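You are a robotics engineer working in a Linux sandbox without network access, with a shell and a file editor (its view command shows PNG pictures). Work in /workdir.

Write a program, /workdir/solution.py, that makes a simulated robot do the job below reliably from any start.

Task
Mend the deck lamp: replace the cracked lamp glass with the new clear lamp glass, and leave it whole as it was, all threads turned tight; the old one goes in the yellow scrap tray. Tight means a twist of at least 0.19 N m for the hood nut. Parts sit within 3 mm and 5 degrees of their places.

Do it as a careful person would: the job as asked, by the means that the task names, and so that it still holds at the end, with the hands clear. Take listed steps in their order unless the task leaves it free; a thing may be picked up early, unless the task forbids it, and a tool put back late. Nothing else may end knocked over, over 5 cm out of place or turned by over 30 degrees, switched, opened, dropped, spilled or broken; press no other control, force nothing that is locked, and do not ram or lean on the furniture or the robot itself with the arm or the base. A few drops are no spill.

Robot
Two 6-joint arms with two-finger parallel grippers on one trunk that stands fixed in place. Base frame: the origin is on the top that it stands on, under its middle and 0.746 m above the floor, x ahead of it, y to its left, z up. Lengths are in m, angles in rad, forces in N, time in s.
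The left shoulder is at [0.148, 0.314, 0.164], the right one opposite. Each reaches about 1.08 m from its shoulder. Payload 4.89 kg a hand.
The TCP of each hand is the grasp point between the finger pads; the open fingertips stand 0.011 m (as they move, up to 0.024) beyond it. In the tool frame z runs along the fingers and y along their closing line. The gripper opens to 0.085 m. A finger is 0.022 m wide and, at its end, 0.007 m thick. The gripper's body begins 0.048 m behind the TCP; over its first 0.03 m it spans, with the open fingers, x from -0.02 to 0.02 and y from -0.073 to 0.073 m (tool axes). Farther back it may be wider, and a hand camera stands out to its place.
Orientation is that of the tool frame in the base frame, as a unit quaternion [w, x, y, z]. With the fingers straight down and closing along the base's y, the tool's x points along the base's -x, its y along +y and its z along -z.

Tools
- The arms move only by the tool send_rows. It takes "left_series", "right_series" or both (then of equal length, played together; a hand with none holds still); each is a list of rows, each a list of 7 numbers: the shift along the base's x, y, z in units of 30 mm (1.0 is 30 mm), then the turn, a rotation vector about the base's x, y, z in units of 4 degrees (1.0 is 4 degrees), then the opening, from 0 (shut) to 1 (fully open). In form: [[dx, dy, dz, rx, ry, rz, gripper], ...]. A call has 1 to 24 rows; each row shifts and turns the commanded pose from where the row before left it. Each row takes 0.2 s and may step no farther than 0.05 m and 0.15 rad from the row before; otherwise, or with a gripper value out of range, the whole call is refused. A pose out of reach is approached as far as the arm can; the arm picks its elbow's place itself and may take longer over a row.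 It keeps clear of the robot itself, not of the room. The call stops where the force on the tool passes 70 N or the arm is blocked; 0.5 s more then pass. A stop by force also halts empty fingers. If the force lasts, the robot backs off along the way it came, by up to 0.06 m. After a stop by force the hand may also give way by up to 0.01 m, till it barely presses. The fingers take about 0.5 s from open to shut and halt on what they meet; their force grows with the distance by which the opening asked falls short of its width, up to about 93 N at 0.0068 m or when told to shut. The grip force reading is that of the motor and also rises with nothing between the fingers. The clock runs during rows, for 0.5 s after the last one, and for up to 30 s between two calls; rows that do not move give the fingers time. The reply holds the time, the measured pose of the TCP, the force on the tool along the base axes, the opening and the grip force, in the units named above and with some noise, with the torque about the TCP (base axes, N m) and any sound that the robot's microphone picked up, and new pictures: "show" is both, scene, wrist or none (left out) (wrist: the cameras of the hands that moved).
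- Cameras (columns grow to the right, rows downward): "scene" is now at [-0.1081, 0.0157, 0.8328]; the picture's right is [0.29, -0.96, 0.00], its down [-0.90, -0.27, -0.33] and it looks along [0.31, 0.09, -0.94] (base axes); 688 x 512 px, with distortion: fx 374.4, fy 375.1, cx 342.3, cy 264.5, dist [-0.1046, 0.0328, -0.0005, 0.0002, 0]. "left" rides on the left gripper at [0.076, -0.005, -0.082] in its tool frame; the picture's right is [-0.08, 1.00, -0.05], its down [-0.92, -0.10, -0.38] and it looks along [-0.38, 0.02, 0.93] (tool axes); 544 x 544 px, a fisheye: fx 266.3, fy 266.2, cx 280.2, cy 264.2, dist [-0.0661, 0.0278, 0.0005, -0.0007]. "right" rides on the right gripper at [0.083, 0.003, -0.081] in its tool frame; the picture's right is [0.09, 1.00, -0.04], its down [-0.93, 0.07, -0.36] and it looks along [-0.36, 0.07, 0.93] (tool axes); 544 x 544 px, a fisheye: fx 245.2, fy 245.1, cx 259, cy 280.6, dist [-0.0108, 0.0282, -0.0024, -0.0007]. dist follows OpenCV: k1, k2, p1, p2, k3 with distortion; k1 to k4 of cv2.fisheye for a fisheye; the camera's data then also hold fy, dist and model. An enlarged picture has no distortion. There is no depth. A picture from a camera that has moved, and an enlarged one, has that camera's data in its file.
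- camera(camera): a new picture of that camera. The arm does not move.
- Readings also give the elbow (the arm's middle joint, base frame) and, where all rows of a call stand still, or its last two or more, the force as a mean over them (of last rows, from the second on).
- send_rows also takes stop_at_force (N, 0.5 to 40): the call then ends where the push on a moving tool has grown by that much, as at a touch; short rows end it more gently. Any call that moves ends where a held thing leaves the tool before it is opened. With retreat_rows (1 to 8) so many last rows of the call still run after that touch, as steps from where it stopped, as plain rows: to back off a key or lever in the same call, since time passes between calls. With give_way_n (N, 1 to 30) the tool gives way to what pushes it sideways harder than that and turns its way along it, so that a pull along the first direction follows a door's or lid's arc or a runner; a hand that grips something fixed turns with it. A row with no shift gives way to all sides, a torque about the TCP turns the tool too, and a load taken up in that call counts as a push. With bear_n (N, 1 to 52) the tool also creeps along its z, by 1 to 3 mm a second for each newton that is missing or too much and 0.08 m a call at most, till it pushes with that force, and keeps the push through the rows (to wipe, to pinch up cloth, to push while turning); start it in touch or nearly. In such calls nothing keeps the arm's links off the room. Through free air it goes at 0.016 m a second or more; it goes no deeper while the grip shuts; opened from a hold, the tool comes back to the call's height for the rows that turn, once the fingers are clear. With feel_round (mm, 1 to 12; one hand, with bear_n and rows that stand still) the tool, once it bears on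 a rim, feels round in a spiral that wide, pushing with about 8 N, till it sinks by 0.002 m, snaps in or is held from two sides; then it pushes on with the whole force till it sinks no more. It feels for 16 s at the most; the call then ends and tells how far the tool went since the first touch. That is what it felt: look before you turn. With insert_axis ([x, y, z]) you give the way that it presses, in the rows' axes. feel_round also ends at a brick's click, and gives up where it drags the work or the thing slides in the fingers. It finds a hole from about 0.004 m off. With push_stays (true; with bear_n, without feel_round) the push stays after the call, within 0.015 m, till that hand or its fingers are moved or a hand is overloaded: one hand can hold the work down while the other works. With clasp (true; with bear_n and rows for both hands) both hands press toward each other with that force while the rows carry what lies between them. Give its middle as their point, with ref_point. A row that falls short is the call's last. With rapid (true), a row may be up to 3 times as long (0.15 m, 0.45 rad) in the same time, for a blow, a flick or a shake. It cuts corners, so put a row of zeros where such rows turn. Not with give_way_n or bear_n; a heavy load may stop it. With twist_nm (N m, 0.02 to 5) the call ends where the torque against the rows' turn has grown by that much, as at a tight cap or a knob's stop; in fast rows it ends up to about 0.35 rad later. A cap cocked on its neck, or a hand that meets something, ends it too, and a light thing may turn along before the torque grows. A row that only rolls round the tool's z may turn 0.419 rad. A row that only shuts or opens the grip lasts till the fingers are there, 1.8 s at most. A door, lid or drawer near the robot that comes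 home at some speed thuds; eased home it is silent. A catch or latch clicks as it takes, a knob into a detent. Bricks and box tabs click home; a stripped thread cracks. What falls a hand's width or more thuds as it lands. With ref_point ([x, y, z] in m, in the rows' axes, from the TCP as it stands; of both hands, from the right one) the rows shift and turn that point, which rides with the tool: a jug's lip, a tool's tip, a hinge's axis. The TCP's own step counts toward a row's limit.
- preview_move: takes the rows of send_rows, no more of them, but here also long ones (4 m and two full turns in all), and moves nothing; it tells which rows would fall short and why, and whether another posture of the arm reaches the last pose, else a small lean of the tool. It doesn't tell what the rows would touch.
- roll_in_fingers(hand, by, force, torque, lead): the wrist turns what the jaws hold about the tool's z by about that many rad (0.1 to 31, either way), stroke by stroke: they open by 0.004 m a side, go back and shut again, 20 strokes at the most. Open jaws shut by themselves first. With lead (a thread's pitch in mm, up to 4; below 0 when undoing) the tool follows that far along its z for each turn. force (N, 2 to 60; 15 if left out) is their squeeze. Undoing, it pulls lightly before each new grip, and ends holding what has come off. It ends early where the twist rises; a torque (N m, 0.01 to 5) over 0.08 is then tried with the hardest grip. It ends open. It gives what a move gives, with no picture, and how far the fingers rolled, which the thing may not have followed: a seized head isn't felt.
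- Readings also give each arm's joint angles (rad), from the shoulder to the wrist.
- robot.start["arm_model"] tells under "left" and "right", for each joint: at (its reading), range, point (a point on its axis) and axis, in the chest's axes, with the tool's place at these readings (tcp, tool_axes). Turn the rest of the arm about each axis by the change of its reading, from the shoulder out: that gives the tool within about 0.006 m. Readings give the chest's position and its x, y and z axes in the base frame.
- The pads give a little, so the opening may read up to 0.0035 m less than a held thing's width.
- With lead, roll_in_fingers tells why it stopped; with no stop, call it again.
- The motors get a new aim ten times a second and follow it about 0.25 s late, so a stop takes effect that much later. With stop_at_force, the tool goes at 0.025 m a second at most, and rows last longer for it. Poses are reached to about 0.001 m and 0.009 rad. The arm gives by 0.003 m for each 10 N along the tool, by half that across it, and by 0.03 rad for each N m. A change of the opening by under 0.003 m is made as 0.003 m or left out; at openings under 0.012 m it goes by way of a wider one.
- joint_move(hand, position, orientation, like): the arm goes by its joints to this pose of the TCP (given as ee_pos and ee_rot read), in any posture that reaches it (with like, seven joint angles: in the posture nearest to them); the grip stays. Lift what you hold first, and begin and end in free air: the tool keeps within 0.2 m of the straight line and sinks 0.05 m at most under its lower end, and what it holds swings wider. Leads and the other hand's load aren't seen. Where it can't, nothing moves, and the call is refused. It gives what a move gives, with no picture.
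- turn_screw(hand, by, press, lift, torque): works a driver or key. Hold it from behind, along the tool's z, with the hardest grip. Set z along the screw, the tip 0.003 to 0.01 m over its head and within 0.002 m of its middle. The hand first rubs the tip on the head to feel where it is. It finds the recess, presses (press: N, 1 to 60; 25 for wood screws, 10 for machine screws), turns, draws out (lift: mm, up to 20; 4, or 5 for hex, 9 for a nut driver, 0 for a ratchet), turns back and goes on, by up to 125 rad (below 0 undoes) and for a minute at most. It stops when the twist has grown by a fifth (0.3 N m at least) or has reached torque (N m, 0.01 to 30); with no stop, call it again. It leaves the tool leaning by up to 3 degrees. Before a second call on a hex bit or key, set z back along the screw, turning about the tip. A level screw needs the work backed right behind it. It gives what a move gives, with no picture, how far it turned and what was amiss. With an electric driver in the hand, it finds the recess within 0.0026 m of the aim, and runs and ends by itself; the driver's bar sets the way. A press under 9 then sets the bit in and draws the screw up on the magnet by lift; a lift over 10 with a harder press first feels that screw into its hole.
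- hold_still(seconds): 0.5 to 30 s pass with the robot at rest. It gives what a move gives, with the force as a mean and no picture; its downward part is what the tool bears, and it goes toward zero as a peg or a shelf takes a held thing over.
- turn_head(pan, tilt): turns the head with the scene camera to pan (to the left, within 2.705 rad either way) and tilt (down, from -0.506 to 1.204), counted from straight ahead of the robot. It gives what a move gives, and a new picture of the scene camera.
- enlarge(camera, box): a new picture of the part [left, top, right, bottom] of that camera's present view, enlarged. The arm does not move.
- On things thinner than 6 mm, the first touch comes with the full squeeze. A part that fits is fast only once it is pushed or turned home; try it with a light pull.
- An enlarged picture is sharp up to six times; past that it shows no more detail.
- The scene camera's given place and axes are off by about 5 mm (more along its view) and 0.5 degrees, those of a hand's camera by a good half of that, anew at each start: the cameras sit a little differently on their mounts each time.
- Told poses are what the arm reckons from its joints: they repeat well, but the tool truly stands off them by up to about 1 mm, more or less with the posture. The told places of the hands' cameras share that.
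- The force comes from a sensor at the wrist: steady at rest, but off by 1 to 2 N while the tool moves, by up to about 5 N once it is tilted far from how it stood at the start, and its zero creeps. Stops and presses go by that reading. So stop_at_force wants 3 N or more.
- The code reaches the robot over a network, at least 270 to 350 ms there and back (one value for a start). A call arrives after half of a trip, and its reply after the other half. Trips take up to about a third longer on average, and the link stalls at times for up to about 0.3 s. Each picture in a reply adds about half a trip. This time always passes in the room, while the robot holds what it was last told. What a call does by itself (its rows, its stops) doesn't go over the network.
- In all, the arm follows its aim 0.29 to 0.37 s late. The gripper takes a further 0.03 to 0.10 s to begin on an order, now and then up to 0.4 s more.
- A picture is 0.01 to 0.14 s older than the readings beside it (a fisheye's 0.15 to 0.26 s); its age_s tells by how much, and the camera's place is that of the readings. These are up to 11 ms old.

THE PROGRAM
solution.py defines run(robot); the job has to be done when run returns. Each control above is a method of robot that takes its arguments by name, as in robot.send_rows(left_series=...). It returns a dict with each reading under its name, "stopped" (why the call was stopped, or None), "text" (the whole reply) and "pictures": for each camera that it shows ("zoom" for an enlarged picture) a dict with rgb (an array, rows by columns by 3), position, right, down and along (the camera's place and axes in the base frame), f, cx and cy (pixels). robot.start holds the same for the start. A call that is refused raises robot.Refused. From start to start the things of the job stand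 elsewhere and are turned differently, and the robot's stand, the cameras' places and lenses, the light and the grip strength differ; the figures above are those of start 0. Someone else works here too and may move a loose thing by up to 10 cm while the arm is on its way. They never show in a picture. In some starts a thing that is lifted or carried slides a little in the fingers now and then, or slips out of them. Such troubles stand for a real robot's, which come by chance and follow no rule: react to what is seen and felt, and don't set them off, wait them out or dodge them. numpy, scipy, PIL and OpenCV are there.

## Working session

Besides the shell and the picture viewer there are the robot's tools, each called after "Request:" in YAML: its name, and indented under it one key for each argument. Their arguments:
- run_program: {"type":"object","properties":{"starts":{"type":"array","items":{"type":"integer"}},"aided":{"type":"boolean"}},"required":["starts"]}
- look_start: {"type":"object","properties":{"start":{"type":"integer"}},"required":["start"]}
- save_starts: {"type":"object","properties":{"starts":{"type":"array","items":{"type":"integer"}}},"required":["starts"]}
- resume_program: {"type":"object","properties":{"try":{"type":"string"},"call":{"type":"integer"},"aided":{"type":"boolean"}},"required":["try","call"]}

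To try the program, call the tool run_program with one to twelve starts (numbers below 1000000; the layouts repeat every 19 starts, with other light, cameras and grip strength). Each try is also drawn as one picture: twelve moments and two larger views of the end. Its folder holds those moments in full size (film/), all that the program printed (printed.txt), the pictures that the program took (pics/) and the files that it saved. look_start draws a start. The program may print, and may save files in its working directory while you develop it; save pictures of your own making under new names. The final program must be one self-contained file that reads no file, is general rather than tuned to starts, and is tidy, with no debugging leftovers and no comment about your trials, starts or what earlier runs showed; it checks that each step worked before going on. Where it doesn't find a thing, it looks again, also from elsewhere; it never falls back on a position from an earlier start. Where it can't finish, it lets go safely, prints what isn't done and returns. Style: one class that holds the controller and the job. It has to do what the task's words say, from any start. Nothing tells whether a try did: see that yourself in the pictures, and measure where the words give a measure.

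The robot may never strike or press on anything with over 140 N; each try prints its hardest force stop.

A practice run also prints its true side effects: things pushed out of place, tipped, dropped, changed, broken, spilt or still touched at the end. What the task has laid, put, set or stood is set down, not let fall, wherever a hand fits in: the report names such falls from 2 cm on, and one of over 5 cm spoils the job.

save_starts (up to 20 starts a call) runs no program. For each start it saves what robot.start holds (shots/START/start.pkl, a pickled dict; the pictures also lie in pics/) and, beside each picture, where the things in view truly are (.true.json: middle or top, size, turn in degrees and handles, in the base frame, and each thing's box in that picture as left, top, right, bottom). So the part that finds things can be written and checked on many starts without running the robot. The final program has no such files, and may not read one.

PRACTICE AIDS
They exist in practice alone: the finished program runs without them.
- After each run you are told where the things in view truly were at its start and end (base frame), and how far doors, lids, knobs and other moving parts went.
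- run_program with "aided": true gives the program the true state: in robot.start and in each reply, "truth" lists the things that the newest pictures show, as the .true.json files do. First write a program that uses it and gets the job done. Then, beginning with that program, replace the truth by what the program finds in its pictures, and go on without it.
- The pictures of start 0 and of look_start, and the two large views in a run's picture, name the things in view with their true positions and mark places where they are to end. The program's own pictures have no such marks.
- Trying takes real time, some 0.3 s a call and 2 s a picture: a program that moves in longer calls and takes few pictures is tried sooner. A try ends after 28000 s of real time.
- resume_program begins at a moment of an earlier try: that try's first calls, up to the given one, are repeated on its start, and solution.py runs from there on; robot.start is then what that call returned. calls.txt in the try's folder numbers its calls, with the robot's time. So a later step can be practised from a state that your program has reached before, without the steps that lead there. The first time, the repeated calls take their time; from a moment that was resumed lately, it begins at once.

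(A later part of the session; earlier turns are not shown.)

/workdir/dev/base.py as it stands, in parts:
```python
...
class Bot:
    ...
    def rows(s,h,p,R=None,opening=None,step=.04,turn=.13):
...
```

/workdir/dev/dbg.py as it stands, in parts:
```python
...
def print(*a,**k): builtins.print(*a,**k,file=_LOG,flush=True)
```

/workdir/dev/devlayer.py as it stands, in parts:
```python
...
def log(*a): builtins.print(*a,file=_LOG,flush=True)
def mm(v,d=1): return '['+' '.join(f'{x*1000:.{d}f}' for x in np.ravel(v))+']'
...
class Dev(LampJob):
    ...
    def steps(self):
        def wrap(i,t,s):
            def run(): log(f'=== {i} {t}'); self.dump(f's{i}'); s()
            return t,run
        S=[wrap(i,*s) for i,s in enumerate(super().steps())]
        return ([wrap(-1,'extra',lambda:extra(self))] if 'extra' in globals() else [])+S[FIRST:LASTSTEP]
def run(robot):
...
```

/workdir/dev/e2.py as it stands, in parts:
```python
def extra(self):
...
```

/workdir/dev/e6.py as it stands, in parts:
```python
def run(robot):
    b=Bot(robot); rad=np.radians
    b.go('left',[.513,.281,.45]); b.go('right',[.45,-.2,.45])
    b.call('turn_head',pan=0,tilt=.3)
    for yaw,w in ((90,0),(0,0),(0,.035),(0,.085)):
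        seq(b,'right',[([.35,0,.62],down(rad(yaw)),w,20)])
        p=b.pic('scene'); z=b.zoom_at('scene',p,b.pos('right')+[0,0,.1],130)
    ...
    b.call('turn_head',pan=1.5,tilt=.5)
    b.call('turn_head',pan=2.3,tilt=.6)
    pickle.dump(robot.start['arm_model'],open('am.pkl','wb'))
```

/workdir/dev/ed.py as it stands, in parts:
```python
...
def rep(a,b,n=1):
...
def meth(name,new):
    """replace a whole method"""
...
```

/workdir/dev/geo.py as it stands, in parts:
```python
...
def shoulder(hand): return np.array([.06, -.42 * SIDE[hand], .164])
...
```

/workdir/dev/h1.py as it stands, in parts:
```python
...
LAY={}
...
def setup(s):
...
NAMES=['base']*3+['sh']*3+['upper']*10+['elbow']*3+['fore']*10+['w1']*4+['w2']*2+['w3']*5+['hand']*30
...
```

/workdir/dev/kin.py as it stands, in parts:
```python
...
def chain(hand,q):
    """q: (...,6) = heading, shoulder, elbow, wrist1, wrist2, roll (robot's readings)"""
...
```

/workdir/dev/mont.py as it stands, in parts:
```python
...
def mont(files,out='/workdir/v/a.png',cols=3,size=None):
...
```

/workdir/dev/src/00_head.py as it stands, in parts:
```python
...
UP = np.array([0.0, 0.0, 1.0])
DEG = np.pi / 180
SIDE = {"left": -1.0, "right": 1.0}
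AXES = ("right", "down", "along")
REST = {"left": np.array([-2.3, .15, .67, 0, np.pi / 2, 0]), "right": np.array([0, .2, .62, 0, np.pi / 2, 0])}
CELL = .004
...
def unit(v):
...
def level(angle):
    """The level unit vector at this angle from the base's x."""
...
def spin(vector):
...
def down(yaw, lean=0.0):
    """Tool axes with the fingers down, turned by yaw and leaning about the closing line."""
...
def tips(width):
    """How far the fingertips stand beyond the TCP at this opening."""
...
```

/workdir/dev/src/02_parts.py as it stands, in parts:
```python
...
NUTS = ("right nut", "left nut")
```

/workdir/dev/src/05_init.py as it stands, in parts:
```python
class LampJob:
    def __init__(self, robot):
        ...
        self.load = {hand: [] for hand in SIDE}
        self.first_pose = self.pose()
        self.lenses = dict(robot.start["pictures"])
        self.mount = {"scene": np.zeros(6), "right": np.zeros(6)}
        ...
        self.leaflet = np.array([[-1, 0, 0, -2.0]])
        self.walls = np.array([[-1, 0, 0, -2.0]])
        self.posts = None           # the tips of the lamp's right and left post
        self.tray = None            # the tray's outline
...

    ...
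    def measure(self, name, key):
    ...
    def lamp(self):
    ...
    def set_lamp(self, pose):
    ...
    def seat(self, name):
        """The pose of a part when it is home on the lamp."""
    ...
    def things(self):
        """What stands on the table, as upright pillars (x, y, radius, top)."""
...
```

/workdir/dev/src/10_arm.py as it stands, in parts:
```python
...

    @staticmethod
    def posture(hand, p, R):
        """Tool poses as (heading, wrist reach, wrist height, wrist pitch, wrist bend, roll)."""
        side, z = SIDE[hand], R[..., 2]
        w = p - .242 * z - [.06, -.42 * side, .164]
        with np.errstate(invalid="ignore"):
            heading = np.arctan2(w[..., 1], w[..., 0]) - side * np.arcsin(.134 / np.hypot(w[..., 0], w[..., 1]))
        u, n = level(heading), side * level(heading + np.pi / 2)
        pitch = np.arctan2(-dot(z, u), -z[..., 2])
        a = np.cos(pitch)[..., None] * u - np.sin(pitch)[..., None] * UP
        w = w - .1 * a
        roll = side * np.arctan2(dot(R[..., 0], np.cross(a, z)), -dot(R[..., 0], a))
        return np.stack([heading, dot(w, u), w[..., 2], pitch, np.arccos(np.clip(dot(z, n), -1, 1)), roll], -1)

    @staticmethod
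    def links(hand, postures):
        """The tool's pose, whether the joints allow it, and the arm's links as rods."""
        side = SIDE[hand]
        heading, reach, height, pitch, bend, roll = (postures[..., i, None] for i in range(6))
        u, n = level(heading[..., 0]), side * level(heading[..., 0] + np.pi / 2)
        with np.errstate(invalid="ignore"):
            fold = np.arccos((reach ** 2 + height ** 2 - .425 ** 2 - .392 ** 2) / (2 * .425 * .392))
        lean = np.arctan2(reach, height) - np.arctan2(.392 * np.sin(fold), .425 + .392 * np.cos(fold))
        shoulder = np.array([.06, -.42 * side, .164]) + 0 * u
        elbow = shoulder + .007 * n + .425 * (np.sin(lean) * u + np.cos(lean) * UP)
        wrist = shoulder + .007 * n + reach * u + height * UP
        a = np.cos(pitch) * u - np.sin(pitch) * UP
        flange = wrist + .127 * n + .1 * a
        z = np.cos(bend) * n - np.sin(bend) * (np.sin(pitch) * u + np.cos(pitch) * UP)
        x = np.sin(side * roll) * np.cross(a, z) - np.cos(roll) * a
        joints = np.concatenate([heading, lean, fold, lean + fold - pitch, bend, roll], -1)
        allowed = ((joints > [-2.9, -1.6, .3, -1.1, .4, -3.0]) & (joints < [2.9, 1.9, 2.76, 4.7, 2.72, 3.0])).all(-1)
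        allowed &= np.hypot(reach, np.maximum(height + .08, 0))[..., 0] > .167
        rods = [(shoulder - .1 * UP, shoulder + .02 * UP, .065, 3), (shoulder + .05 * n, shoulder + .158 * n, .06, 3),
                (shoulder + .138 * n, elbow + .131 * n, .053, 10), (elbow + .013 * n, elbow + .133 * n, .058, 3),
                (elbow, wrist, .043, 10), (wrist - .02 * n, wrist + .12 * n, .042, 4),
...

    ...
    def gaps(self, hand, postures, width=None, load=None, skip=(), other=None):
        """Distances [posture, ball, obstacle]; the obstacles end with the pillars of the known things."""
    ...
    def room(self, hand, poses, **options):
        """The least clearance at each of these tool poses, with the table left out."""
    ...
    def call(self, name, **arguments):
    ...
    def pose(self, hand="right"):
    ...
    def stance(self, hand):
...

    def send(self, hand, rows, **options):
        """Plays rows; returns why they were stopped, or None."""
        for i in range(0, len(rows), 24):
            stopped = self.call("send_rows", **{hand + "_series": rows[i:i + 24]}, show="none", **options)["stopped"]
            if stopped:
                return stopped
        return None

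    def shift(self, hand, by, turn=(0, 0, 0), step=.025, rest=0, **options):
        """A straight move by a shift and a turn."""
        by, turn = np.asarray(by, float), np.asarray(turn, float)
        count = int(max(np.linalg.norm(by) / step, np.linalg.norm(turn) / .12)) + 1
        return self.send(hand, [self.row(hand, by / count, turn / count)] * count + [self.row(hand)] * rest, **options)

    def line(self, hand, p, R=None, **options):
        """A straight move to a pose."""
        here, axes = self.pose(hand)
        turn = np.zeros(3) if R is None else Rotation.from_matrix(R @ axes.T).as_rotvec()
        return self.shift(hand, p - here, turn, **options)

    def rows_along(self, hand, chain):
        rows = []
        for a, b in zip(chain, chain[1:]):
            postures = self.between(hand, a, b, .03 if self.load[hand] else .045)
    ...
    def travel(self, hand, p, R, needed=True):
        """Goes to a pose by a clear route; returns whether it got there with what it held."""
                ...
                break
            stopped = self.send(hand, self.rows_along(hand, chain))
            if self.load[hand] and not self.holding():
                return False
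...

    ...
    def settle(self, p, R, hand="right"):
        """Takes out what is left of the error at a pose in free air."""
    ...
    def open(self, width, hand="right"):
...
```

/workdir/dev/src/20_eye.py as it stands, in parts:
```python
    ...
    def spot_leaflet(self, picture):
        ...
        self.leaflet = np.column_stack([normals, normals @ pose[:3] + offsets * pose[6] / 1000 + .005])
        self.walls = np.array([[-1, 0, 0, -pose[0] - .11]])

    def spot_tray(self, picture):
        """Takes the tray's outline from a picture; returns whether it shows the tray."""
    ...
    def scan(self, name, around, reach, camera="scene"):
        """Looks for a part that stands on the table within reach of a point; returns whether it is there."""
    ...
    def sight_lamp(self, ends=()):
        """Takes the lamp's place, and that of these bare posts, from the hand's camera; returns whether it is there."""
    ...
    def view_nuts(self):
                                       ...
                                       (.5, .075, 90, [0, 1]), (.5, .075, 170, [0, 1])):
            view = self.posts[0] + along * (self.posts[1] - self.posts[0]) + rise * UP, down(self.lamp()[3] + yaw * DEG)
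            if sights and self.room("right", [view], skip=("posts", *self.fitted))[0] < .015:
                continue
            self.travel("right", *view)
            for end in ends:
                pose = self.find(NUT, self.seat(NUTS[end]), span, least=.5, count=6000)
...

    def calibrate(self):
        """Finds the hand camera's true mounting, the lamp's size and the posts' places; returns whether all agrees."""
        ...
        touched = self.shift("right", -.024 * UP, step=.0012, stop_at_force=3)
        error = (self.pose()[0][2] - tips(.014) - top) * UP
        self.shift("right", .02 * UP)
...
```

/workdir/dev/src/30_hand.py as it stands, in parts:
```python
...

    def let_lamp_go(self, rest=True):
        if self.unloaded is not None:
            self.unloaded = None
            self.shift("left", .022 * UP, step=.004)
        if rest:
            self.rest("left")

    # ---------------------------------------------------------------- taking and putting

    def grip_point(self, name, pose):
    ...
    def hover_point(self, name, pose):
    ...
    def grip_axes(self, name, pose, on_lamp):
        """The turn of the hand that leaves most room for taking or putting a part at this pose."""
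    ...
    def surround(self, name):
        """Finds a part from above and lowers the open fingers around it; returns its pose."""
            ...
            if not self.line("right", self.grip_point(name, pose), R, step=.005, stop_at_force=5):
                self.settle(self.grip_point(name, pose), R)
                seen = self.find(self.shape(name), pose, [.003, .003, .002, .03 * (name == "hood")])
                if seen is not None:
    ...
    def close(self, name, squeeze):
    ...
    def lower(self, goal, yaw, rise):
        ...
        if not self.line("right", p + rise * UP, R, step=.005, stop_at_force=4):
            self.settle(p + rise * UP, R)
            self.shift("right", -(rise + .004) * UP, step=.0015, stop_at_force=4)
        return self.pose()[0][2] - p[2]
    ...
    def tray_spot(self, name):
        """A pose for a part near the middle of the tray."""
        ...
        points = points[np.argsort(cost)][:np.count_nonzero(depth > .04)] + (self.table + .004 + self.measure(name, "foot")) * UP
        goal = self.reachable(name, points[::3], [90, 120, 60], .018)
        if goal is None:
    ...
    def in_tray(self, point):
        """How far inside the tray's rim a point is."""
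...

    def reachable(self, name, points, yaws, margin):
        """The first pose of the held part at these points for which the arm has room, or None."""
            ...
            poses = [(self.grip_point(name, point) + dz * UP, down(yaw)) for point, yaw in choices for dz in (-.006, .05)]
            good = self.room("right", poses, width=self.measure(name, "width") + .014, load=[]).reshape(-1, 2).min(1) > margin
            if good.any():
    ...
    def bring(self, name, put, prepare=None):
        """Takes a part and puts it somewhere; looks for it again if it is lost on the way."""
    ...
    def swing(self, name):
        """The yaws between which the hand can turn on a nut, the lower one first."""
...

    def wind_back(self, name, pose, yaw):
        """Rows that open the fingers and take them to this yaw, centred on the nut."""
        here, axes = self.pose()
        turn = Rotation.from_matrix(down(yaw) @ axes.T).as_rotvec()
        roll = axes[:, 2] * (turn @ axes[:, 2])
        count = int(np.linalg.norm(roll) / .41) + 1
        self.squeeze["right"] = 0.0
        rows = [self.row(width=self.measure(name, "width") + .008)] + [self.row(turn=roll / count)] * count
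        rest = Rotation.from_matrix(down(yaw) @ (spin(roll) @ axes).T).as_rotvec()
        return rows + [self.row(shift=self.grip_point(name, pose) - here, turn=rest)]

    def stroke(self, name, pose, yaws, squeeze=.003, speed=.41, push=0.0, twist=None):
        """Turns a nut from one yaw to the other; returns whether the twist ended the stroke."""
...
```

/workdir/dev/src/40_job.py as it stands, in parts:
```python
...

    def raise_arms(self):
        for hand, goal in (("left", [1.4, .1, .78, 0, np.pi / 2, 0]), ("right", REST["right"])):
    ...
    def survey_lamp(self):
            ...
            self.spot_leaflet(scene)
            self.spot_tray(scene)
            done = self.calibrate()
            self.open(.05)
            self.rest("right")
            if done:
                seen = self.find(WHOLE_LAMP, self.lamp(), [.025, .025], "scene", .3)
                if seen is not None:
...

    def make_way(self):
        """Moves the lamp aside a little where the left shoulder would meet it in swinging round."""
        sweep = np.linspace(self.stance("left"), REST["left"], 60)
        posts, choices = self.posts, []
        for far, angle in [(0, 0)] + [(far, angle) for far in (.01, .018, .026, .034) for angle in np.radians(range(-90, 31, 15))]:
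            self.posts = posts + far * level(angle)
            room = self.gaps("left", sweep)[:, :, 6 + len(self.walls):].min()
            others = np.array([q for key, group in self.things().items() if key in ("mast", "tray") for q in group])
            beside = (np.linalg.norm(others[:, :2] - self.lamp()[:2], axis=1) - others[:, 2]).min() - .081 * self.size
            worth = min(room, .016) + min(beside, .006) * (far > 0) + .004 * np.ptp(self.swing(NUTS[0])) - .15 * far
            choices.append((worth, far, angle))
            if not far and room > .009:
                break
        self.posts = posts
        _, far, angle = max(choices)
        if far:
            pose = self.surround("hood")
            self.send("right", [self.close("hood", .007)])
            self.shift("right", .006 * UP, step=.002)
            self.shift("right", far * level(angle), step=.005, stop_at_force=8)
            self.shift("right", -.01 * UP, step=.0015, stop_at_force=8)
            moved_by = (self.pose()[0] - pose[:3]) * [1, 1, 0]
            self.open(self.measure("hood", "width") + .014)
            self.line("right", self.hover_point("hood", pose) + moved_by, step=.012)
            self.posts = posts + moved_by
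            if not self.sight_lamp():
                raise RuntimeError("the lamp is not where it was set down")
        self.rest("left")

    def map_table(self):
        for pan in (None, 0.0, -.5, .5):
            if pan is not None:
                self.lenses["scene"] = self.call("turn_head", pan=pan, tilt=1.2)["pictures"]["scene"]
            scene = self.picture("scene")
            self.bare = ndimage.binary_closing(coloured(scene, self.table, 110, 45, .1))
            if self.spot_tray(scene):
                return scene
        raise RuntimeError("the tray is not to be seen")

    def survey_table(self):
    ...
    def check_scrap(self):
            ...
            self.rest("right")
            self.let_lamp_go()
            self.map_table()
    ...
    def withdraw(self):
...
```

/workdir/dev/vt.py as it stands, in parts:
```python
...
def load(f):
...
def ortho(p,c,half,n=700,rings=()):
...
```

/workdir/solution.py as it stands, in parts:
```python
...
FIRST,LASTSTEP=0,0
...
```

View /workdir/v/a.png

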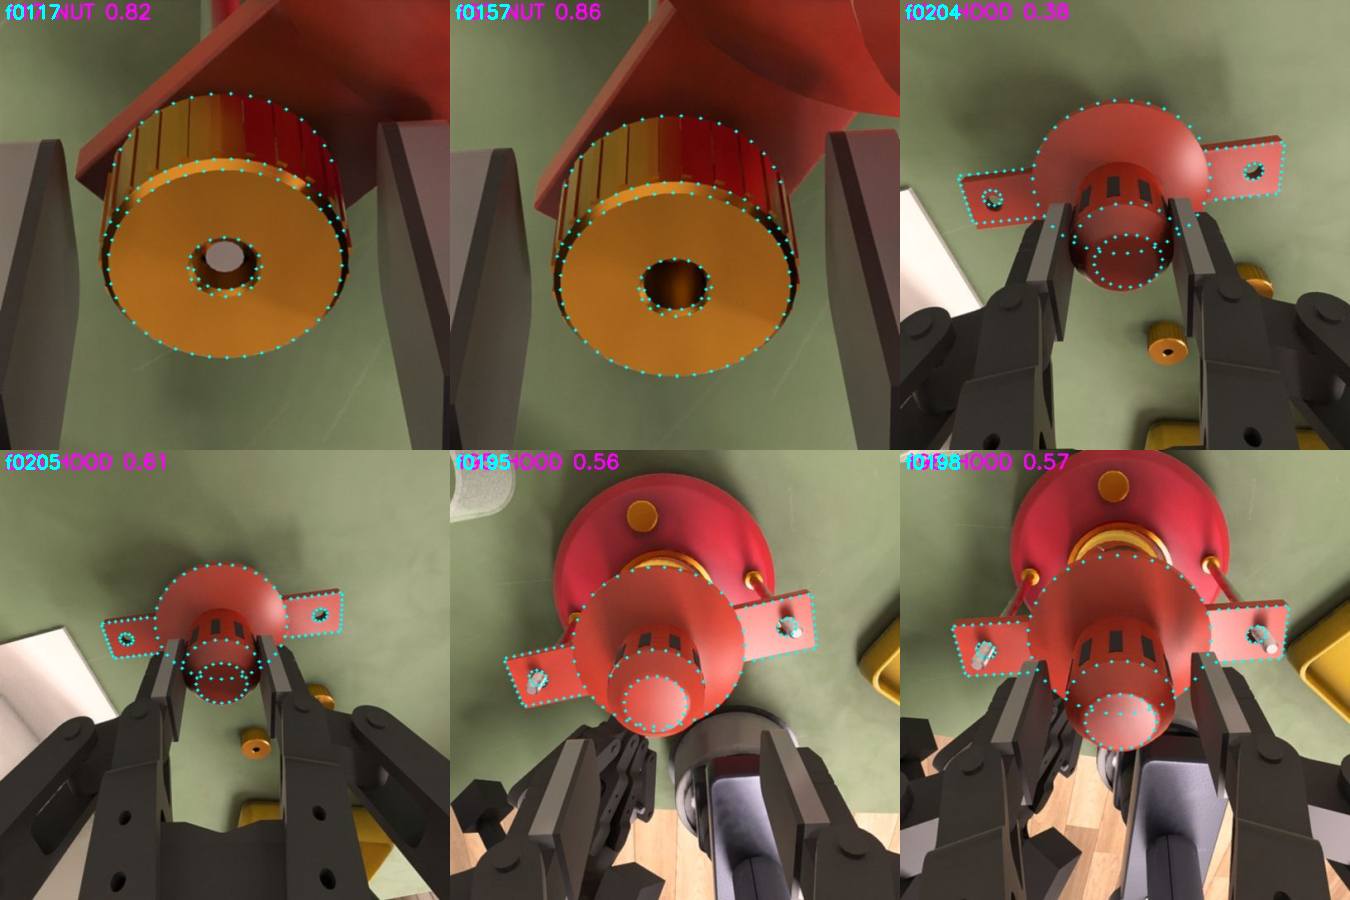

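```bash
cd /workdir/dev; python3 - <<'E'
from ed import *
rep("""        self.first_pose = self.pose()
""","""        self.aim = {hand: self.pose(hand) for hand in SIDE}
        self.first_pose = self.pose()
""")
meth('send','''
    def send(self, hand, rows, **options):
        """Plays rows and keeps track of the commanded pose; returns why they were stopped, or None."""
        for i in range(0, len(rows), 24):
            stopped = self.call("send_rows", **{hand + "_series": rows[i:i + 24]}, show="none", **options)["stopped"]
            if stopped:
                self.aim[hand] = self.pose(hand)
                return stopped
            for row in np.array(rows[i:i + 24]):
                p, R = self.aim[hand]
                self.aim[hand] = p + .03 * row[:3], spin(4 * DEG * row[3:6]) @ R
        return None

    def anchor(self, hand):
        """After a move in free air, the commanded pose lies within the arm's precision of the measured one."""
        (p, R), (here, axes) = self.aim[hand], self.pose(hand)
        turn = Rotation.from_matrix(axes.T @ R).as_rotvec()
        self.aim[hand] = here + axes @ np.clip((p - here) @ axes, -.0006, .0006), axes @ spin(np.clip(turn, -.006, .006))
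''')
meth('line','''
    def line(self, hand, p, R=None, **options):
        """A straight move to a pose in free air."""
        here, axes = self.aim[hand]
        turn = np.zeros(3) if R is None else Rotation.from_matrix(R @ axes.T).as_rotvec()
        stopped = self.shift(hand, p - here, turn, **options)
        self.anchor(hand)
        return stopped
''')
rep("""            stopped = self.send(hand, self.rows_along(hand, chain))
""","""            chain[0] = self.posture(hand, *self.aim[hand])
            stopped = self.send(hand, self.rows_along(hand, chain))
            self.anchor(hand)
""")
meth('settle','')
rep("""                self.settle(self.grip_point(name, pose), R)
""","")
rep("""            self.settle(p + rise * UP, R)
""","")
rep("""(shoulder + .138 * n, elbow + .131 * n, .053, 10)""","""(shoulder + .13 * n, elbow + .13 * n, .087, 10)""")
rep("width=self.measure(name, \"width\") + .014, load=[]).reshape(-1, 2).min(1) > margin","width=self.measure(name, \"width\") + .014, load=[], skip=skip).reshape(-1, 2).min(1) > margin")
rep("def reachable(self, name, points, yaws, margin):","def reachable(self, name, points, yaws, margin, skip=()):")
rep("[90, 120, 60], .018)","[90, 120, 60], .018, (\"tray\",))")
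E
cat > h2.py <<'E'
from h1 import *
for s in LAY:
    j=setup(s); t=LAY[s].get('yellow scrap tray'); L=LAY[s]
    c=np.array(t.get('top',t.get('centre'))); out=[]
    for d in (0,.02,.04):
      q=c[:2]+d*unit(c[:2]-[.06,-.42])
      p=j.grip_point('glass',np.array([*q,j.table+.004+.086*j.size]))-.006*UP
      best=[]
      for yaw in range(0,181,15):
        g=j.gaps('right',j.posture('right',p[None],down(yaw*DEG)[None]),.07,[],('tray',))[0]; i,k=np.unravel_index(g.argmin(),g.shape); best.append((int(g.min()*1000),yaw,NAMES[i],int(k)))
      out.append(max(best))
    g=L.get('clear lamp glass'); 
    rel=g and np.array(g['centre'][:2])-[.06,.42]
    print(s,c,t.get('size'),out, 'glass r,head,top',g and (round(np.hypot(*rel),3),round(np.arctan2(rel[1],rel[0])+np.pi/2,2),g['foot_top_z'][1]),round(j.size,2))
E
python3 h2.py
```

```text
0 [ 0.171 -0.118 -0.002] [0.134, 0.154] [(50, 180, 'hand', 5), (50, 180, 'hand', 5), (50, 180, 'hand', 5)] glass r,head,top (np.float64(0.134), np.float64(-0.28), 0.07) 0.88
1 [ 0.168 -0.135  0.002] [0.134, 0.155] [(53, 180, 'hand', 5), (53, 180, 'hand', 5), (53, 180, 'hand', 5)] glass r,head,top (np.float64(0.132), np.float64(0.83), 0.08) 0.95
2 [ 0.177 -0.057  0.002] [0.142, 0.153] [(52, 165, 'hand', 5), (52, 150, 'hand', 5), (40, 165, 'hand', 15)] glass r,head,top (np.float64(0.226), np.float64(1.1), 0.077) 0.93
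3 [ 0.095 -0.238  0.003] [0.141, 0.163] [(-1000, 180, 'base', 0), (12, 180, 'w2', 0), (21, 180, 'w2', 0)] glass r,head,top (np.float64(0.227), np.float64(0.37), 0.082) 0.97
4 [ 0.142 -0.143  0.003] [0.13, 0.165] [(55, 180, 'hand', 5), (55, 180, 'hand', 5), (55, 180, 'hand', 5)] glass r,head,top (np.float64(0.146), np.float64(1.05), 0.084) 1.0
5 [ 0.124 -0.188 -0.001] [0.137, 0.162] [(25, 180, 'w2', 0), (37, 180, 'w2', 0), (50, 165, 'w2', 0)] glass r,head,top (np.float64(0.235), np.float64(0.07), 0.073) 0.91
6 [ 0.138 -0.152  0.   ] [0.133, 0.168] [(52, 180, 'w2', 0), (55, 180, 'hand', 5), (55, 180, 'hand', 5)] glass r,head,top (np.float64(0.138), np.float64(0.94), 0.083) 1.0
7 [ 0.057 -0.234 -0.001] [0.125, 0.171] [(-1000, 180, 'base', 0), (-1000, 180, 'base', 0), (15, 180, 'w2', 0)] glass r,head,top (np.float64(0.192), np.float64(0.08), 0.07) 0.87
8 [ 0.08  -0.248  0.001] [0.13, 0.169] [(-1000, 180, 'base', 0), (-1000, 180, 'base', 0), (14, 180, 'w2', 0)] glass r,head,top (np.float64(0.204), np.float64(0.28), 0.079) 0.95
10 [ 0.109 -0.202  0.003] [0.138, 0.176] [(17, 180, 'w2', 0), (28, 180, 'w2', 0), (40, 180, 'w2', 0)] glass r,head,top (np.float64(0.316), np.float64(0.59), 0.074) 0.88
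11 [ 0.115 -0.228 -0.006] [0.13, 0.171] [(-1000, 180, 'base', 0), (11, 180, 'w2', 0), (23, 180, 'w2', 0)] glass r,head,top (np.float64(0.246), np.float64(0.6), 0.073) 0.95
12 [ 0.089 -0.147 -0.001] [0.141, 0.167] [(45, 180, 'w2', 0), (49, 150, 'hand', 5), (49, 90, 'hand', 2)] glass r,head,top (np.float64(0.132), np.float64(0.36), 0.071) 0.87
13 [ 0.131 -0.147 -0.003] [0.133, 0.174] [(52, 180, 'w2', 0), (55, 180, 'hand', 5), (55, 180, 'hand', 5)] glass r,head,top (np.float64(0.149), np.float64(1.01), 0.078) 0.99
14 [ 0.166 -0.035 -0.005] [0.127, 0.174] [(50, 150, 'hand', 5), (44, 150, 'hand', 15), (32, 150, 'hand', 18)] glass r,head,top (np.float64(0.132), np.float64(0.17), 0.067) 0.88
15 [ 0.082 -0.152  0.003] [0.139, 0.163] [(44, 180, 'w2', 0), (51, 150, 'hand', 5), (51, 135, 'hand', 5)] glass r,head,top (np.float64(0.146), np.float64(1.0), 0.076) 0.91
16 [ 0.184 -0.104 -0.003] [0.125, 0.177] [(52, 180, 'hand', 5), (52, 180, 'hand', 5), (52, 180, 'hand', 5)] glass r,head,top (np.float64(0.167), np.float64(1.16), 0.072) 0.93
17 [ 0.135 -0.168 -0.003] [0.14, 0.161] [(40, 180, 'w2', 0), (53, 180, 'w2', 0), (55, 180, 'hand', 5)] glass r,head,top (np.float64(0.182), np.float64(0.98), 0.079) 0.99
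18 [ 0.121 -0.168  0.   ] [0.143, 0.169] [(39, 180, 'w2', 0), (52, 180, 'w2', 0), (55, 180, 'hand', 5)] glass r,head,top (np.float64(0.17), np.float64(0.93), 0.081) 1.0
```

```bash
cd /workdir/dev; python3 - <<'E'
from vt import *
import pickle
d=pickle.load(open('/workdir/shots/0/start.pkl','rb'))
m=d['arm_model']['left']; print({k:v for k,v in m.items() if k!='joints'}); print([j['range'] for j in m['joints']] if 'joints' in m else m)
ims=[]
for r in ('023_start4','023_start6','023_start13','023_start15','023_start3','022_start1','022_start10','024_start2','023_start16'):
    f=sorted(glob.glob(f'/workdir/runs/{r}/pics/*_scene.png'))[-1]; p=load(f)
    im=ortho(p,[.3,.4,0],.6,400)
    for y in (.6,.7,.8): cv2.line(im,(0,int(200-(y-.4)/.003)),(400,int(200-(y-.4)/.003)),(0,0,255),1)
    for x in (.5,.6): cv2.line(im,(int(200+(x-.3)/.003),0),(int(200+(x-.3)/.003),400),(255,0,0),1)
    cv2.putText(im,r,(5,390),0,.6,(0,0,0),2); ims.append(im)
mont(ims)
E
```

```text
{'at': [-0.69482, -0.42918, 0.00017, 1.86262, 1.43379, 1.57045, -0.69534], 'range': [[-2.96706, 2.96706], [-1.65806, 1.95477], [0.0, 0.0], [0.03491, 2.86234], [-1.15192, 4.76475], [-2.96706, 2.96706], [-3.05433, 3.05433]], 'point': [[0.06, 0.42, 0.0], [0.1484, 0.314, 0.0], [0.1484, 0.314, 0.0], [-0.0714, 0.3014, 0.3865], [0.2269, 0.55, 0.4402], [0.3082, 0.4525, 0.4402], [0.3851, 0.5165, 0.3402]], 'axis': [[0.0, 0.0, -1.0], [-0.6403, 0.7681, 0.0], [0.0, 0.0, 0.0], [-0.6403, 0.7681, 0.0], [0.6403, -0.7681, 0.0], [0.7681, 0.6403, 0.0004], [-0.0005, 0.0, 1.0]], 'slides': [False, False, False, False, False, False, False], 'tcp': [0.3851, 0.5165, 0.1982], 'tool_axes': [[-1.0, 0.0005, -0.0005], [0.0005, 1.0, 0.0], [0.0005, 0.0, -1.0]]}
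{'at': [-0.69482, -0.42918, 0.00017, 1.86262, 1.43379, 1.57045, -0.69534], 'range': [[-2.96706, 2.96706], [-1.65806, 1.95477], [0.0, 0.0], [0.03491, 2.86234], [-1.15192, 4.76475], [-2.96706, 2.96706], [-3.05433, 3.05433]], 'point': [[0.06, 0.42, 0.0], [0.1484, 0.314, 0.0], [0.1484, 0.314, 0.0], [-0.0714, 0.3014, 0.3865], [0.2269, 0.55, 0.4402], [0.3082, 0.4525, 0.4402], [0.3851, 0.5165, 0.3402]], 'axis': [[0.0, 0.0, -1.0], [-0.6403, 0.7681, 0.0], [0.0, 0.0, 0.0], [-0.6403, 0.7681, 0.0], [0.6403, -0.7681, 0.0], [0.7681, 0.6403, 0.0004], [-0.0005, 0.0, 1.0]], 'slides': [False, False, False, False, False, False, False], 'tcp': [0.3851, 0.5165, 0.1982], 'tool_axes': [[-1.0, 0.0005, -0.0005], [0.0005, 1.0, 0.0], [0.0005, 0.0, -1.0]]}
```

View /workdir/v/a.png

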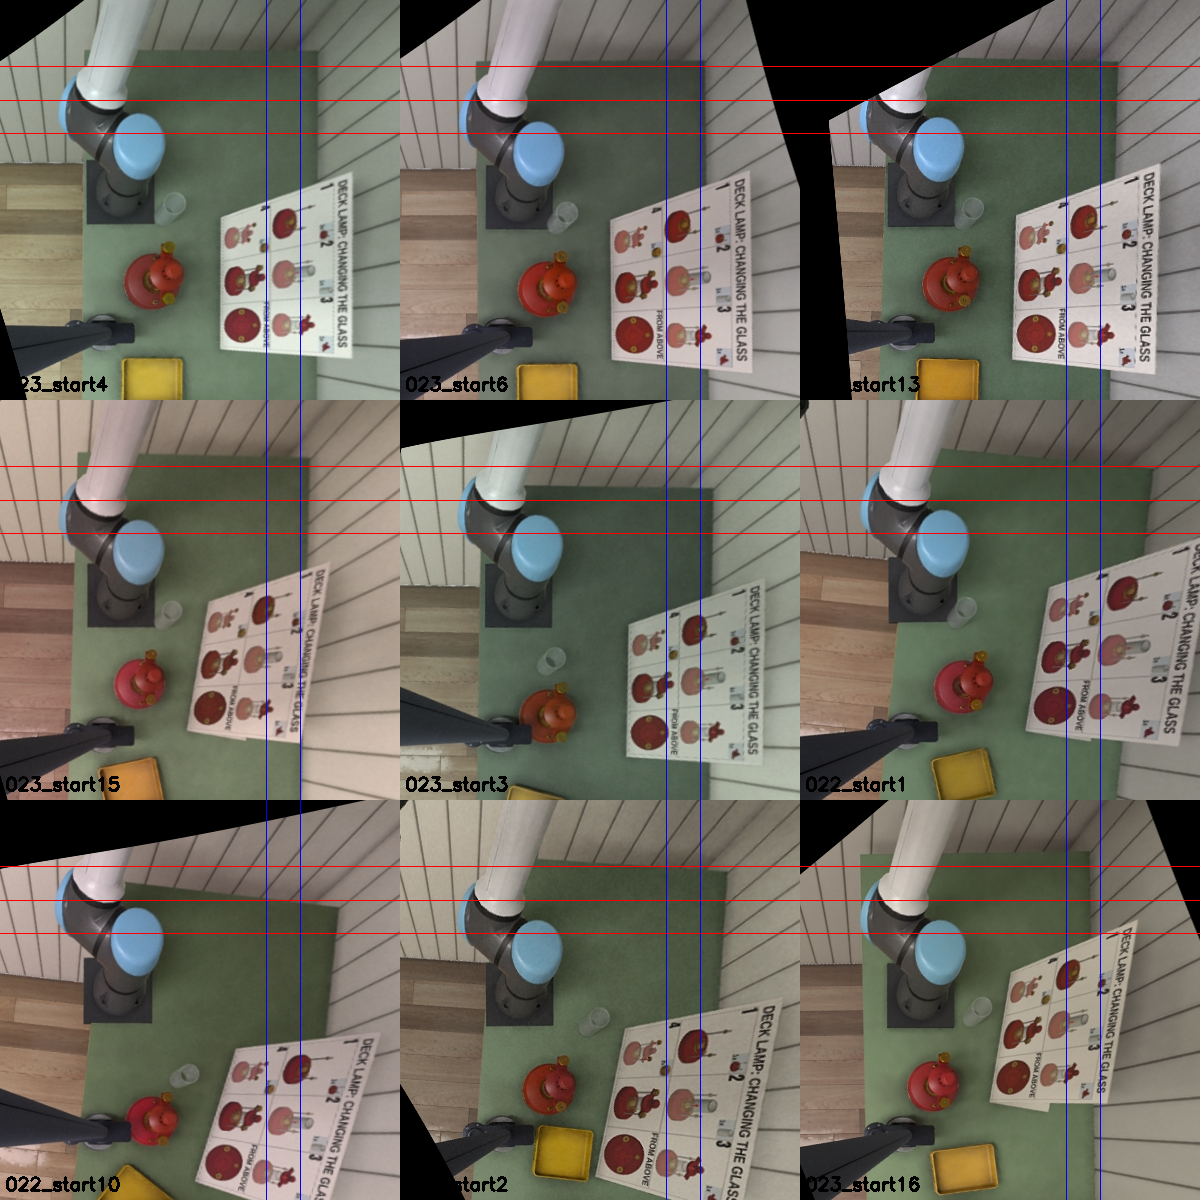

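```bash
cd /workdir/dev; python3 - <<'E'
from ed import *
rep('''"left": np.array([-2.3, .15, .67, 0, np.pi / 2, 0])''','''"left": np.array([-2.3, .12, .77, 0, np.pi / 2, 0])''')
rep("        self.walls = np.array([[-1, 0, 0, -2.0]])\n","        self.walls = np.array([[-1, 0, 0, -2.0], [0, -1, 0, -.72], [0, 1, 0, -.72]])\n")
rep("        self.walls = np.array([[-1, 0, 0, -pose[0] - .11]])\n","        self.walls[0, 3] = -pose[0] - .11\n")
rep("(shoulder + .05 * n, shoulder + .158 * n, .06, 3)","(shoulder + .05 * n, shoulder + .13 * n, .06, 3)")
meth('raise_arms','''
    @staticmethod
    def perch(heading):
        """The left arm stretched upward at this heading."""
        return np.array([heading, np.interp(heading, [-1, 0, 1.2, 2.3], [.12, .2, .2, 0]), *REST["left"][2:]])

    def raise_arms(self):
        for hand, goal in (("left", self.perch(self.stance("left")[0])), ("right", REST["right"])):
            chain = np.array([self.stance(hand)] * 3 + [goal])
            chain[1, 2] = max(chain[1, 2], .48)
            chain[2, 1:3] = goal[1:3]
            if self.send(hand, self.rows_along(hand, chain)):
                raise RuntimeError(f"the {hand} arm is blocked")
            self.anchor(hand)

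    def sweep_room(self, heading=REST["left"][0], skip=()):
        """The least clearance from what the raised left arm draws nearer to in turning to this heading."""
        gaps = self.gaps("left", np.linspace(self.stance("left"), self.perch(heading), 80), skip=skip).min(1)
        return gaps.min(0)[gaps.min(0) < gaps[0] - .0005].min(initial=1)

    def swing_left(self, margin):
        """Turns the raised left arm to its rest, or else from the lamp the other way; returns whether it is at rest."""
        others = np.arange(2.3, self.stance("left")[0], -.05) if "clear glass" in self.loose else []
        for heading in (REST["left"][0], *others):
            if self.sweep_room(heading) > margin:
                self.send("left", self.rows_along("left", [self.posture("left", *self.aim["left"]), self.perch(heading)]))
                self.anchor("left")
                break
        return np.abs(self.stance("left") - REST["left"]).max() < .03

    def scan_for_glass(self):
        return any(self.scan("clear glass", self.lamp() + [dx, dy, 0, 0, 0, 0, 0], .13) for dx, dy in ((0, .15), (.1, .25)))
''')
rep("""            self.spot_tray(scene)
            done = self.calibrate()
""","""            self.spot_tray(scene)
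            self.scan_for_glass()
            self.swing_left(.014)
            done = self.calibrate()
""")
meth('make_way','''
    def make_way(self):
        """Swings the left arm round, after moving what its shoulder would meet."""
        for _ in range(4):
            self.rest("right")
            self.scan_for_glass()
            if self.swing_left(.003):
                return
            self.map_table()
            if self.sweep_room(skip=["clear glass"]) > .003:
                self.bring("clear glass", self.lay_down)
            else:
                self.shift_lamp()
        raise RuntimeError("the left arm has no room to swing round")

    def shift_lamp(self):
        """Sets the lamp down a little farther from the left shoulder."""
        posts, choices = self.posts, []
        others = np.array([q for key, group in self.things().items() if key in ("mast", "tray", "clear glass") for q in group])
        for far in (.008, .014, .02, .026):
            for angle in np.radians(range(-120, 1, 15)):
                self.posts = posts + far * level(angle)
                beside = (np.linalg.norm(others[:, :2] - self.lamp()[:2], axis=1) - others[:, 2]).min() - .081 * self.size
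                worth = min(self.sweep_room(skip=["clear glass"]), .012) + min(beside, .006)
                choices.append((worth + .004 * np.ptp(self.swing(NUTS[0])) - .15 * far, far, angle))
        self.posts = posts
        _, far, angle = max(choices)
        pose = self.surround("hood")
        self.send("right", [self.close("hood", .007)])
        self.shift("right", .007 * UP, step=.002)
        self.shift("right", far * level(angle), step=.005, stop_at_force=8)
        self.shift("right", -.011 * UP, step=.0015, stop_at_force=8)
        moved_by = (self.pose()[0] - pose[:3]) * [1, 1, 0]
        self.open(self.measure("hood", "width") + .014)
        self.line("right", self.hover_point("hood", pose) + moved_by, step=.012)
        self.posts = posts + moved_by
        if not self.sight_lamp():
            raise RuntimeError("the lamp is not where it was set down")
''')
rep("""            view = self.posts[0] + along * (self.posts[1] - self.posts[0]) + rise * UP, down(self.lamp()[3] + yaw * DEG)
            if sights and self.room("right", [view], skip=("posts", *self.fitted))[0] < .015:
                continue
            self.travel("right", *view)
""","""            views = [(self.posts[0] + share * (self.posts[1] - self.posts[0]) + rise * UP, down(self.lamp()[3] + yaw * DEG))
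                     for share in along - np.array([0, .15, .3, .45])]
            clear = self.room("right", views, skip=("posts", *self.fitted)) > .022
            if not clear.any() or not self.travel("right", *views[clear.argmax()], needed=False):
                continue
""")
rep("error = (self.pose()[0][2] - tips(.014) - top) * UP","error = (self.pose()[0][2] - tips(.014) + .0005 - top) * UP")
rep("""        self.rest("right")
        self.let_lamp_go()
        self.set_lamp(""","""        self.rest("right")
        self.let_lamp_go()
        self.set_lamp(""")
meth('let_lamp_go','''
    def let_lamp_go(self, rest=True):
        if self.unloaded is not None:
            self.unloaded = None
            self.shift("left", .022 * UP, step=.004)
            self.anchor("left")
            if rest:
                self.rest("left")
''')
meth('wind_back','''
    def wind_back(self, name, pose, yaw):
        """Rows that open the fingers and take them to this yaw, centred on the nut."""
        here, axes = self.aim["right"]
        turn = Rotation.from_matrix(down(yaw) @ axes.T).as_rotvec()
        roll = axes[:, 2] * (turn @ axes[:, 2])
        count = int(np.linalg.norm(roll) / .41) + 1
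        self.squeeze["right"] = 0.0
        rows = [self.row(width=self.measure(name, "width") + .008)] + [self.row(turn=roll / count)] * count
        rest = Rotation.from_matrix(down(yaw) @ (spin(roll) @ axes).T).as_rotvec()
        return rows + [self.row(shift=self.grip_point(name, pose) - here, turn=rest)]
''')
rep("""        return ([wrap(-1,'extra',lambda:extra(self))] if 'extra' in globals() else [])+S[FIRST:LASTSTEP]""","""        return ([wrap(-1,'extra',lambda:extra(self))] if 'extra' in globals() else [])+S[FIRST:LASTSTEP]+([wrap(99,'post',lambda:post(self))] if 'post' in globals() else [])""")
E
cat > e3.py <<'E'
def post(self):
    def probe(tag,p,R):
        ok=self.travel('right',p,R,needed=False)
        g=self.gaps('right',self.stance('right')[None])[0]
        log('PROBE',tag,ok,'own',mm(g[:,0].min()),g[:,0].argmin(),'other',mm(g[:,1].min()),g[:,1].argmin(),'mast',mm(g[:,2].min()),g[:,2].argmin())
    self.open(.042)
    for n in NUTS[::-1]:
        for y in self.swing(n): probe(f'{n} {y/DEG:.0f}',self.grip_point(n,self.seat(n))+.008*UP,down(y))
    self.open(.072)
    self.held=('cracked glass',np.zeros(3),down(0).T); goal=self.tray_spot('cracked glass'); self.held=None
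    probe(f'tray {mm(goal[:2])} {self.in_tray(goal):.3f}',self.grip_point('glass',goal)-.005*UP,down(goal[3]))
    g=self.loose['clear glass']; probe('glass',self.hover_point('glass',g)-.01*UP,self.grip_axes('clear glass',g,False))
    self.withdraw()
E
python3 mk.py --last 5 --extra e3.py
```

```text
1346 lines
```

Request:
run_program:
  starts: [0,19,7,8,12,14,16,17]
  aided: true

```text
start 0: the program ran to its end; ended at 149 s after 69 calls; force stops 0; side effects: none; picture: runs/027_start0/film.png
truly, at the start (base frame, m): clear lamp glass middle [0.023, 0.291, 0.032], turned -46.0 degrees; lamp hood middle [0.023, 0.153, 0.136], turned -83.0 degrees; hood nut middle [0.017, 0.207, 0.126], turned -83.0 degrees; hood nut middle [0.03, 0.098, 0.126], turned -83.0 degrees; cracked lamp glass middle [0.023, 0.153, 0.076], turned -83.0 degrees; yellow scrap tray top [0.171, -0.118, -0.002], turned -91.0 degrees; leaflet middle [0.356, 0.245, 0.119], turned -85.0 degrees
truly, at the end (base frame, m): clear lamp glass middle [0.023, 0.291, 0.032], turned -46.0 degrees; lamp hood middle [0.036, 0.13, 0.136], turned -83.0 degrees; hood nut middle [0.029, 0.185, 0.126], turned -83.0 degrees; hood nut middle [0.042, 0.076, 0.126], turned -83.0 degrees; cracked lamp glass middle [0.035, 0.13, 0.076], turned -83.0 degrees; yellow scrap tray top [0.171, -0.118, -0.002], turned -91.0 degrees
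The lamp is mended and the cracked glass is in the tray.

start 19: the program ran to its end; ended at 150 s after 67 calls; force stops 0; side effects: none; picture: runs/027_start19/film.png
truly, at the start (base frame, m): clear lamp glass middle [0.023, 0.291, 0.032], turned -46.0 degrees; lamp hood middle [0.024, 0.153, 0.136], turned -84.0 degrees; hood nut middle [0.017, 0.207, 0.126], turned -84.0 degrees; hood nut middle [0.03, 0.098, 0.126], turned -84.0 degrees; cracked lamp glass middle [0.024, 0.152, 0.076], turned -83.0 degrees; yellow scrap tray top [0.171, -0.118, -0.002], turned -91.0 degrees
truly, at the end (base frame, m): clear lamp glass middle [0.023, 0.291, 0.032], turned -46.0 degrees; lamp hood middle [0.024, 0.133, 0.136], turned -84.0 degrees; hood nut middle [0.018, 0.187, 0.126], turned -84.0 degrees; hood nut middle [0.03, 0.078, 0.126], turned -84.0 degrees; cracked lamp glass middle [0.024, 0.132, 0.076], turned -83.0 degrees; yellow scrap tray top [0.171, -0.118, -0.002], turned -91.0 degrees
The lamp is mended and the cracked glass is in the tray.

start 7: the program ran to its end; ended at 136 s after 65 calls; force stops 0; side effects: none; picture: runs/027_start7/film.png
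truly, at the start (base frame, m): clear lamp glass middle [0.075, 0.229, 0.033], turned -85.0 degrees; lamp hood middle [0.138, 0.04, 0.135], turned -94.0 degrees; hood nut middle [0.142, 0.094, 0.125], turned -94.0 degrees; hood nut middle [0.134, -0.014, 0.125], turned -94.0 degrees; cracked lamp glass middle [0.138, 0.04, 0.076], turned -94.0 degrees; yellow scrap tray top [0.057, -0.234, -0.001], turned -96.0 degrees
truly, at the end (base frame, m): clear lamp glass middle [0.072, 0.229, 0.033], turned -85.0 degrees; lamp hood middle [0.138, 0.04, 0.135], turned -94.0 degrees; hood nut middle [0.142, 0.094, 0.125], turned -94.0 degrees; hood nut middle [0.134, -0.014, 0.125], turned -94.0 degrees; cracked lamp glass middle [0.138, 0.04, 0.076], turned -94.0 degrees; yellow scrap tray top [0.057, -0.234, -0.001], turned -96.0 degrees; deck lamp middle [0.138, 0.04, 0.063], turned -94.0 degrees; leaflet middle [0.345, 0.145, 0.124], turned -91.0 degrees; scrap tray middle [0.057, -0.234, 0.009], turned -96.0 degrees
Stopped: the tray is out of reach. Not done: post.

start 8: the program ran to its end; ended at 127 s after 56 calls; force stops 0; side effects: none; picture: runs/027_start8/film.png
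truly, at the start (base frame, m): clear lamp glass middle [0.116, 0.224, 0.038], turned -111.0 degrees; lamp hood middle [0.139, 0.039, 0.15], turned -95.0 degrees; hood nut middle [0.144, 0.099, 0.14], turned -95.0 degrees; hood nut middle [0.134, -0.02, 0.14], turned -95.0 degrees; cracked lamp glass middle [0.139, 0.039, 0.085], turned -95.0 degrees; yellow scrap tray top [0.08, -0.248, 0.001], turned -65.0 degrees; leaflet middle [0.468, 0.081, 0.12], turned -86.0 degrees
truly, at the end (base frame, m): clear lamp glass middle [0.116, 0.224, 0.038], turned -111.0 degrees; lamp hood middle [0.139, 0.039, 0.15], turned -95.0 degrees; hood nut middle [0.144, 0.099, 0.14], turned -95.0 degrees; hood nut middle [0.134, -0.02, 0.14], turned -95.0 degrees; cracked lamp glass middle [0.139, 0.039, 0.085], turned -95.0 degrees; yellow scrap tray top [0.08, -0.248, 0.001], turned -65.0 degrees
The lamp is mended and the cracked glass is in the tray.

start 12: the program ran to its end; ended at 128 s after 56 calls; force stops 0; side effects: none; picture: runs/027_start12/film.png
truly, at the start (base frame, m): clear lamp glass middle [0.107, 0.297, 0.033], turned -59.0 degrees; lamp hood middle [0.136, 0.151, 0.136], turned -89.0 degrees; hood nut middle [0.135, 0.205, 0.127], turned -89.0 degrees; hood nut middle [0.138, 0.096, 0.127], turned -89.0 degrees; cracked lamp glass middle [0.136, 0.151, 0.076], turned -89.0 degrees; yellow scrap tray top [0.089, -0.147, -0.001], turned -83.0 degrees; leaflet middle [0.47, 0.209, 0.118], turned -107.0 degrees; deck lamp middle [0.136, 0.151, 0.064], turned -89.0 degrees
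truly, at the end (base frame, m): clear lamp glass middle [0.107, 0.297, 0.033], turned -59.0 degrees; lamp hood middle [0.136, 0.151, 0.136], turned -89.0 degrees; hood nut middle [0.135, 0.205, 0.127], turned -89.0 degrees; hood nut middle [0.138, 0.096, 0.127], turned -88.0 degrees; cracked lamp glass middle [0.136, 0.151, 0.076], turned -89.0 degrees; yellow scrap tray top [0.089, -0.147, -0.001], turned -83.0 degrees
The lamp is mended and the cracked glass is in the tray.

start 14: the program ran to its end; ended at 138 s after 59 calls; force stops 0; side effects: none; picture: runs/027_start14/film.png
truly, at the start (base frame, m): clear lamp glass middle [0.082, 0.29, 0.029], turned -122.0 degrees; lamp hood middle [0.14, 0.143, 0.133], turned -90.0 degrees; hood nut middle [0.141, 0.198, 0.123], turned -90.0 degrees; hood nut middle [0.14, 0.087, 0.123], turned -90.0 degrees; cracked lamp glass middle [0.14, 0.143, 0.073], turned -90.0 degrees; yellow scrap tray top [0.166, -0.035, -0.005], turned -93.0 degrees; leaflet middle [0.425, 0.096, 0.114], turned -72.0 degrees; scrap tray middle [0.166, -0.035, 0.007], turned -93.0 degrees; deck lamp middle [0.14, 0.143, 0.06], turned -90.0 degrees
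truly, at the end (base frame, m): clear lamp glass middle [0.082, 0.29, 0.029], turned -122.0 degrees; lamp hood middle [0.14, 0.143, 0.133], turned -90.0 degrees; hood nut middle [0.141, 0.198, 0.123], turned -90.0 degrees; hood nut middle [0.14, 0.087, 0.124], turned -90.0 degrees; cracked lamp glass middle [0.14, 0.143, 0.073], turned -90.0 degrees; yellow scrap tray top [0.166, -0.035, -0.005], turned -93.0 degrees
The lamp is mended and the cracked glass is in the tray.

start 16: the program ran to its end; ended at 130 s after 56 calls; force stops 0; side effects: none; picture: runs/027_start16/film.png
truly, at the start (base frame, m): clear lamp glass middle [0.213, 0.354, 0.032], turned -76.0 degrees; lamp hood middle [0.091, 0.142, 0.141], turned -90.0 degrees; hood nut middle [0.092, 0.199, 0.131], turned -90.0 degrees; hood nut middle [0.091, 0.084, 0.131], turned -90.0 degrees; cracked lamp glass middle [0.091, 0.14, 0.078], turned -90.0 degrees; yellow scrap tray top [0.184, -0.104, -0.003], turned -82.0 degrees; leaflet middle [0.39, 0.279, 0.119], turned -99.0 degrees; scrap tray middle [0.184, -0.104, 0.009], turned -82.0 degrees; deck lamp middle [0.091, 0.142, 0.065], turned -90.0 degrees
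truly, at the end (base frame, m): clear lamp glass middle [0.213, 0.354, 0.032], turned -76.0 degrees; lamp hood middle [0.091, 0.142, 0.141], turned -90.0 degrees; hood nut middle [0.092, 0.199, 0.131], turned -90.0 degrees; hood nut middle [0.091, 0.084, 0.131], turned -90.0 degrees; cracked lamp glass middle [0.091, 0.14, 0.078], turned -90.0 degrees; yellow scrap tray top [0.184, -0.104, -0.003], turned -82.0 degrees
The lamp is mended and the cracked glass is in the tray.

start 17: the program ran to its end; ended at 125 s after 56 calls; force stops 0; side effects: none; picture: runs/027_start17/film.png
truly, at the start (base frame, m): clear lamp glass middle [0.211, 0.318, 0.036], turned -94.0 degrees; lamp hood middle [0.156, 0.121, 0.154], turned -94.0 degrees; hood nut middle [0.161, 0.183, 0.143], turned -94.0 degrees; hood nut middle [0.152, 0.059, 0.143], turned -94.0 degrees; cracked lamp glass middle [0.156, 0.121, 0.086], turned -94.0 degrees; yellow scrap tray top [0.135, -0.168, -0.003], turned -94.0 degrees; leaflet middle [0.454, 0.099, 0.123], turned -94.0 degrees
truly, at the end (base frame, m): clear lamp glass middle [0.211, 0.318, 0.036], turned -94.0 degrees; lamp hood middle [0.156, 0.121, 0.154], turned -94.0 degrees; hood nut middle [0.161, 0.183, 0.143], turned -94.0 degrees; hood nut middle [0.152, 0.059, 0.143], turned -94.0 degrees; cracked lamp glass middle [0.156, 0.121, 0.086], turned -94.0 degrees; yellow scrap tray top [0.135, -0.168, -0.003], turned -94.0 degrees
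The lamp is mended and the cracked glass is in the tray.
```

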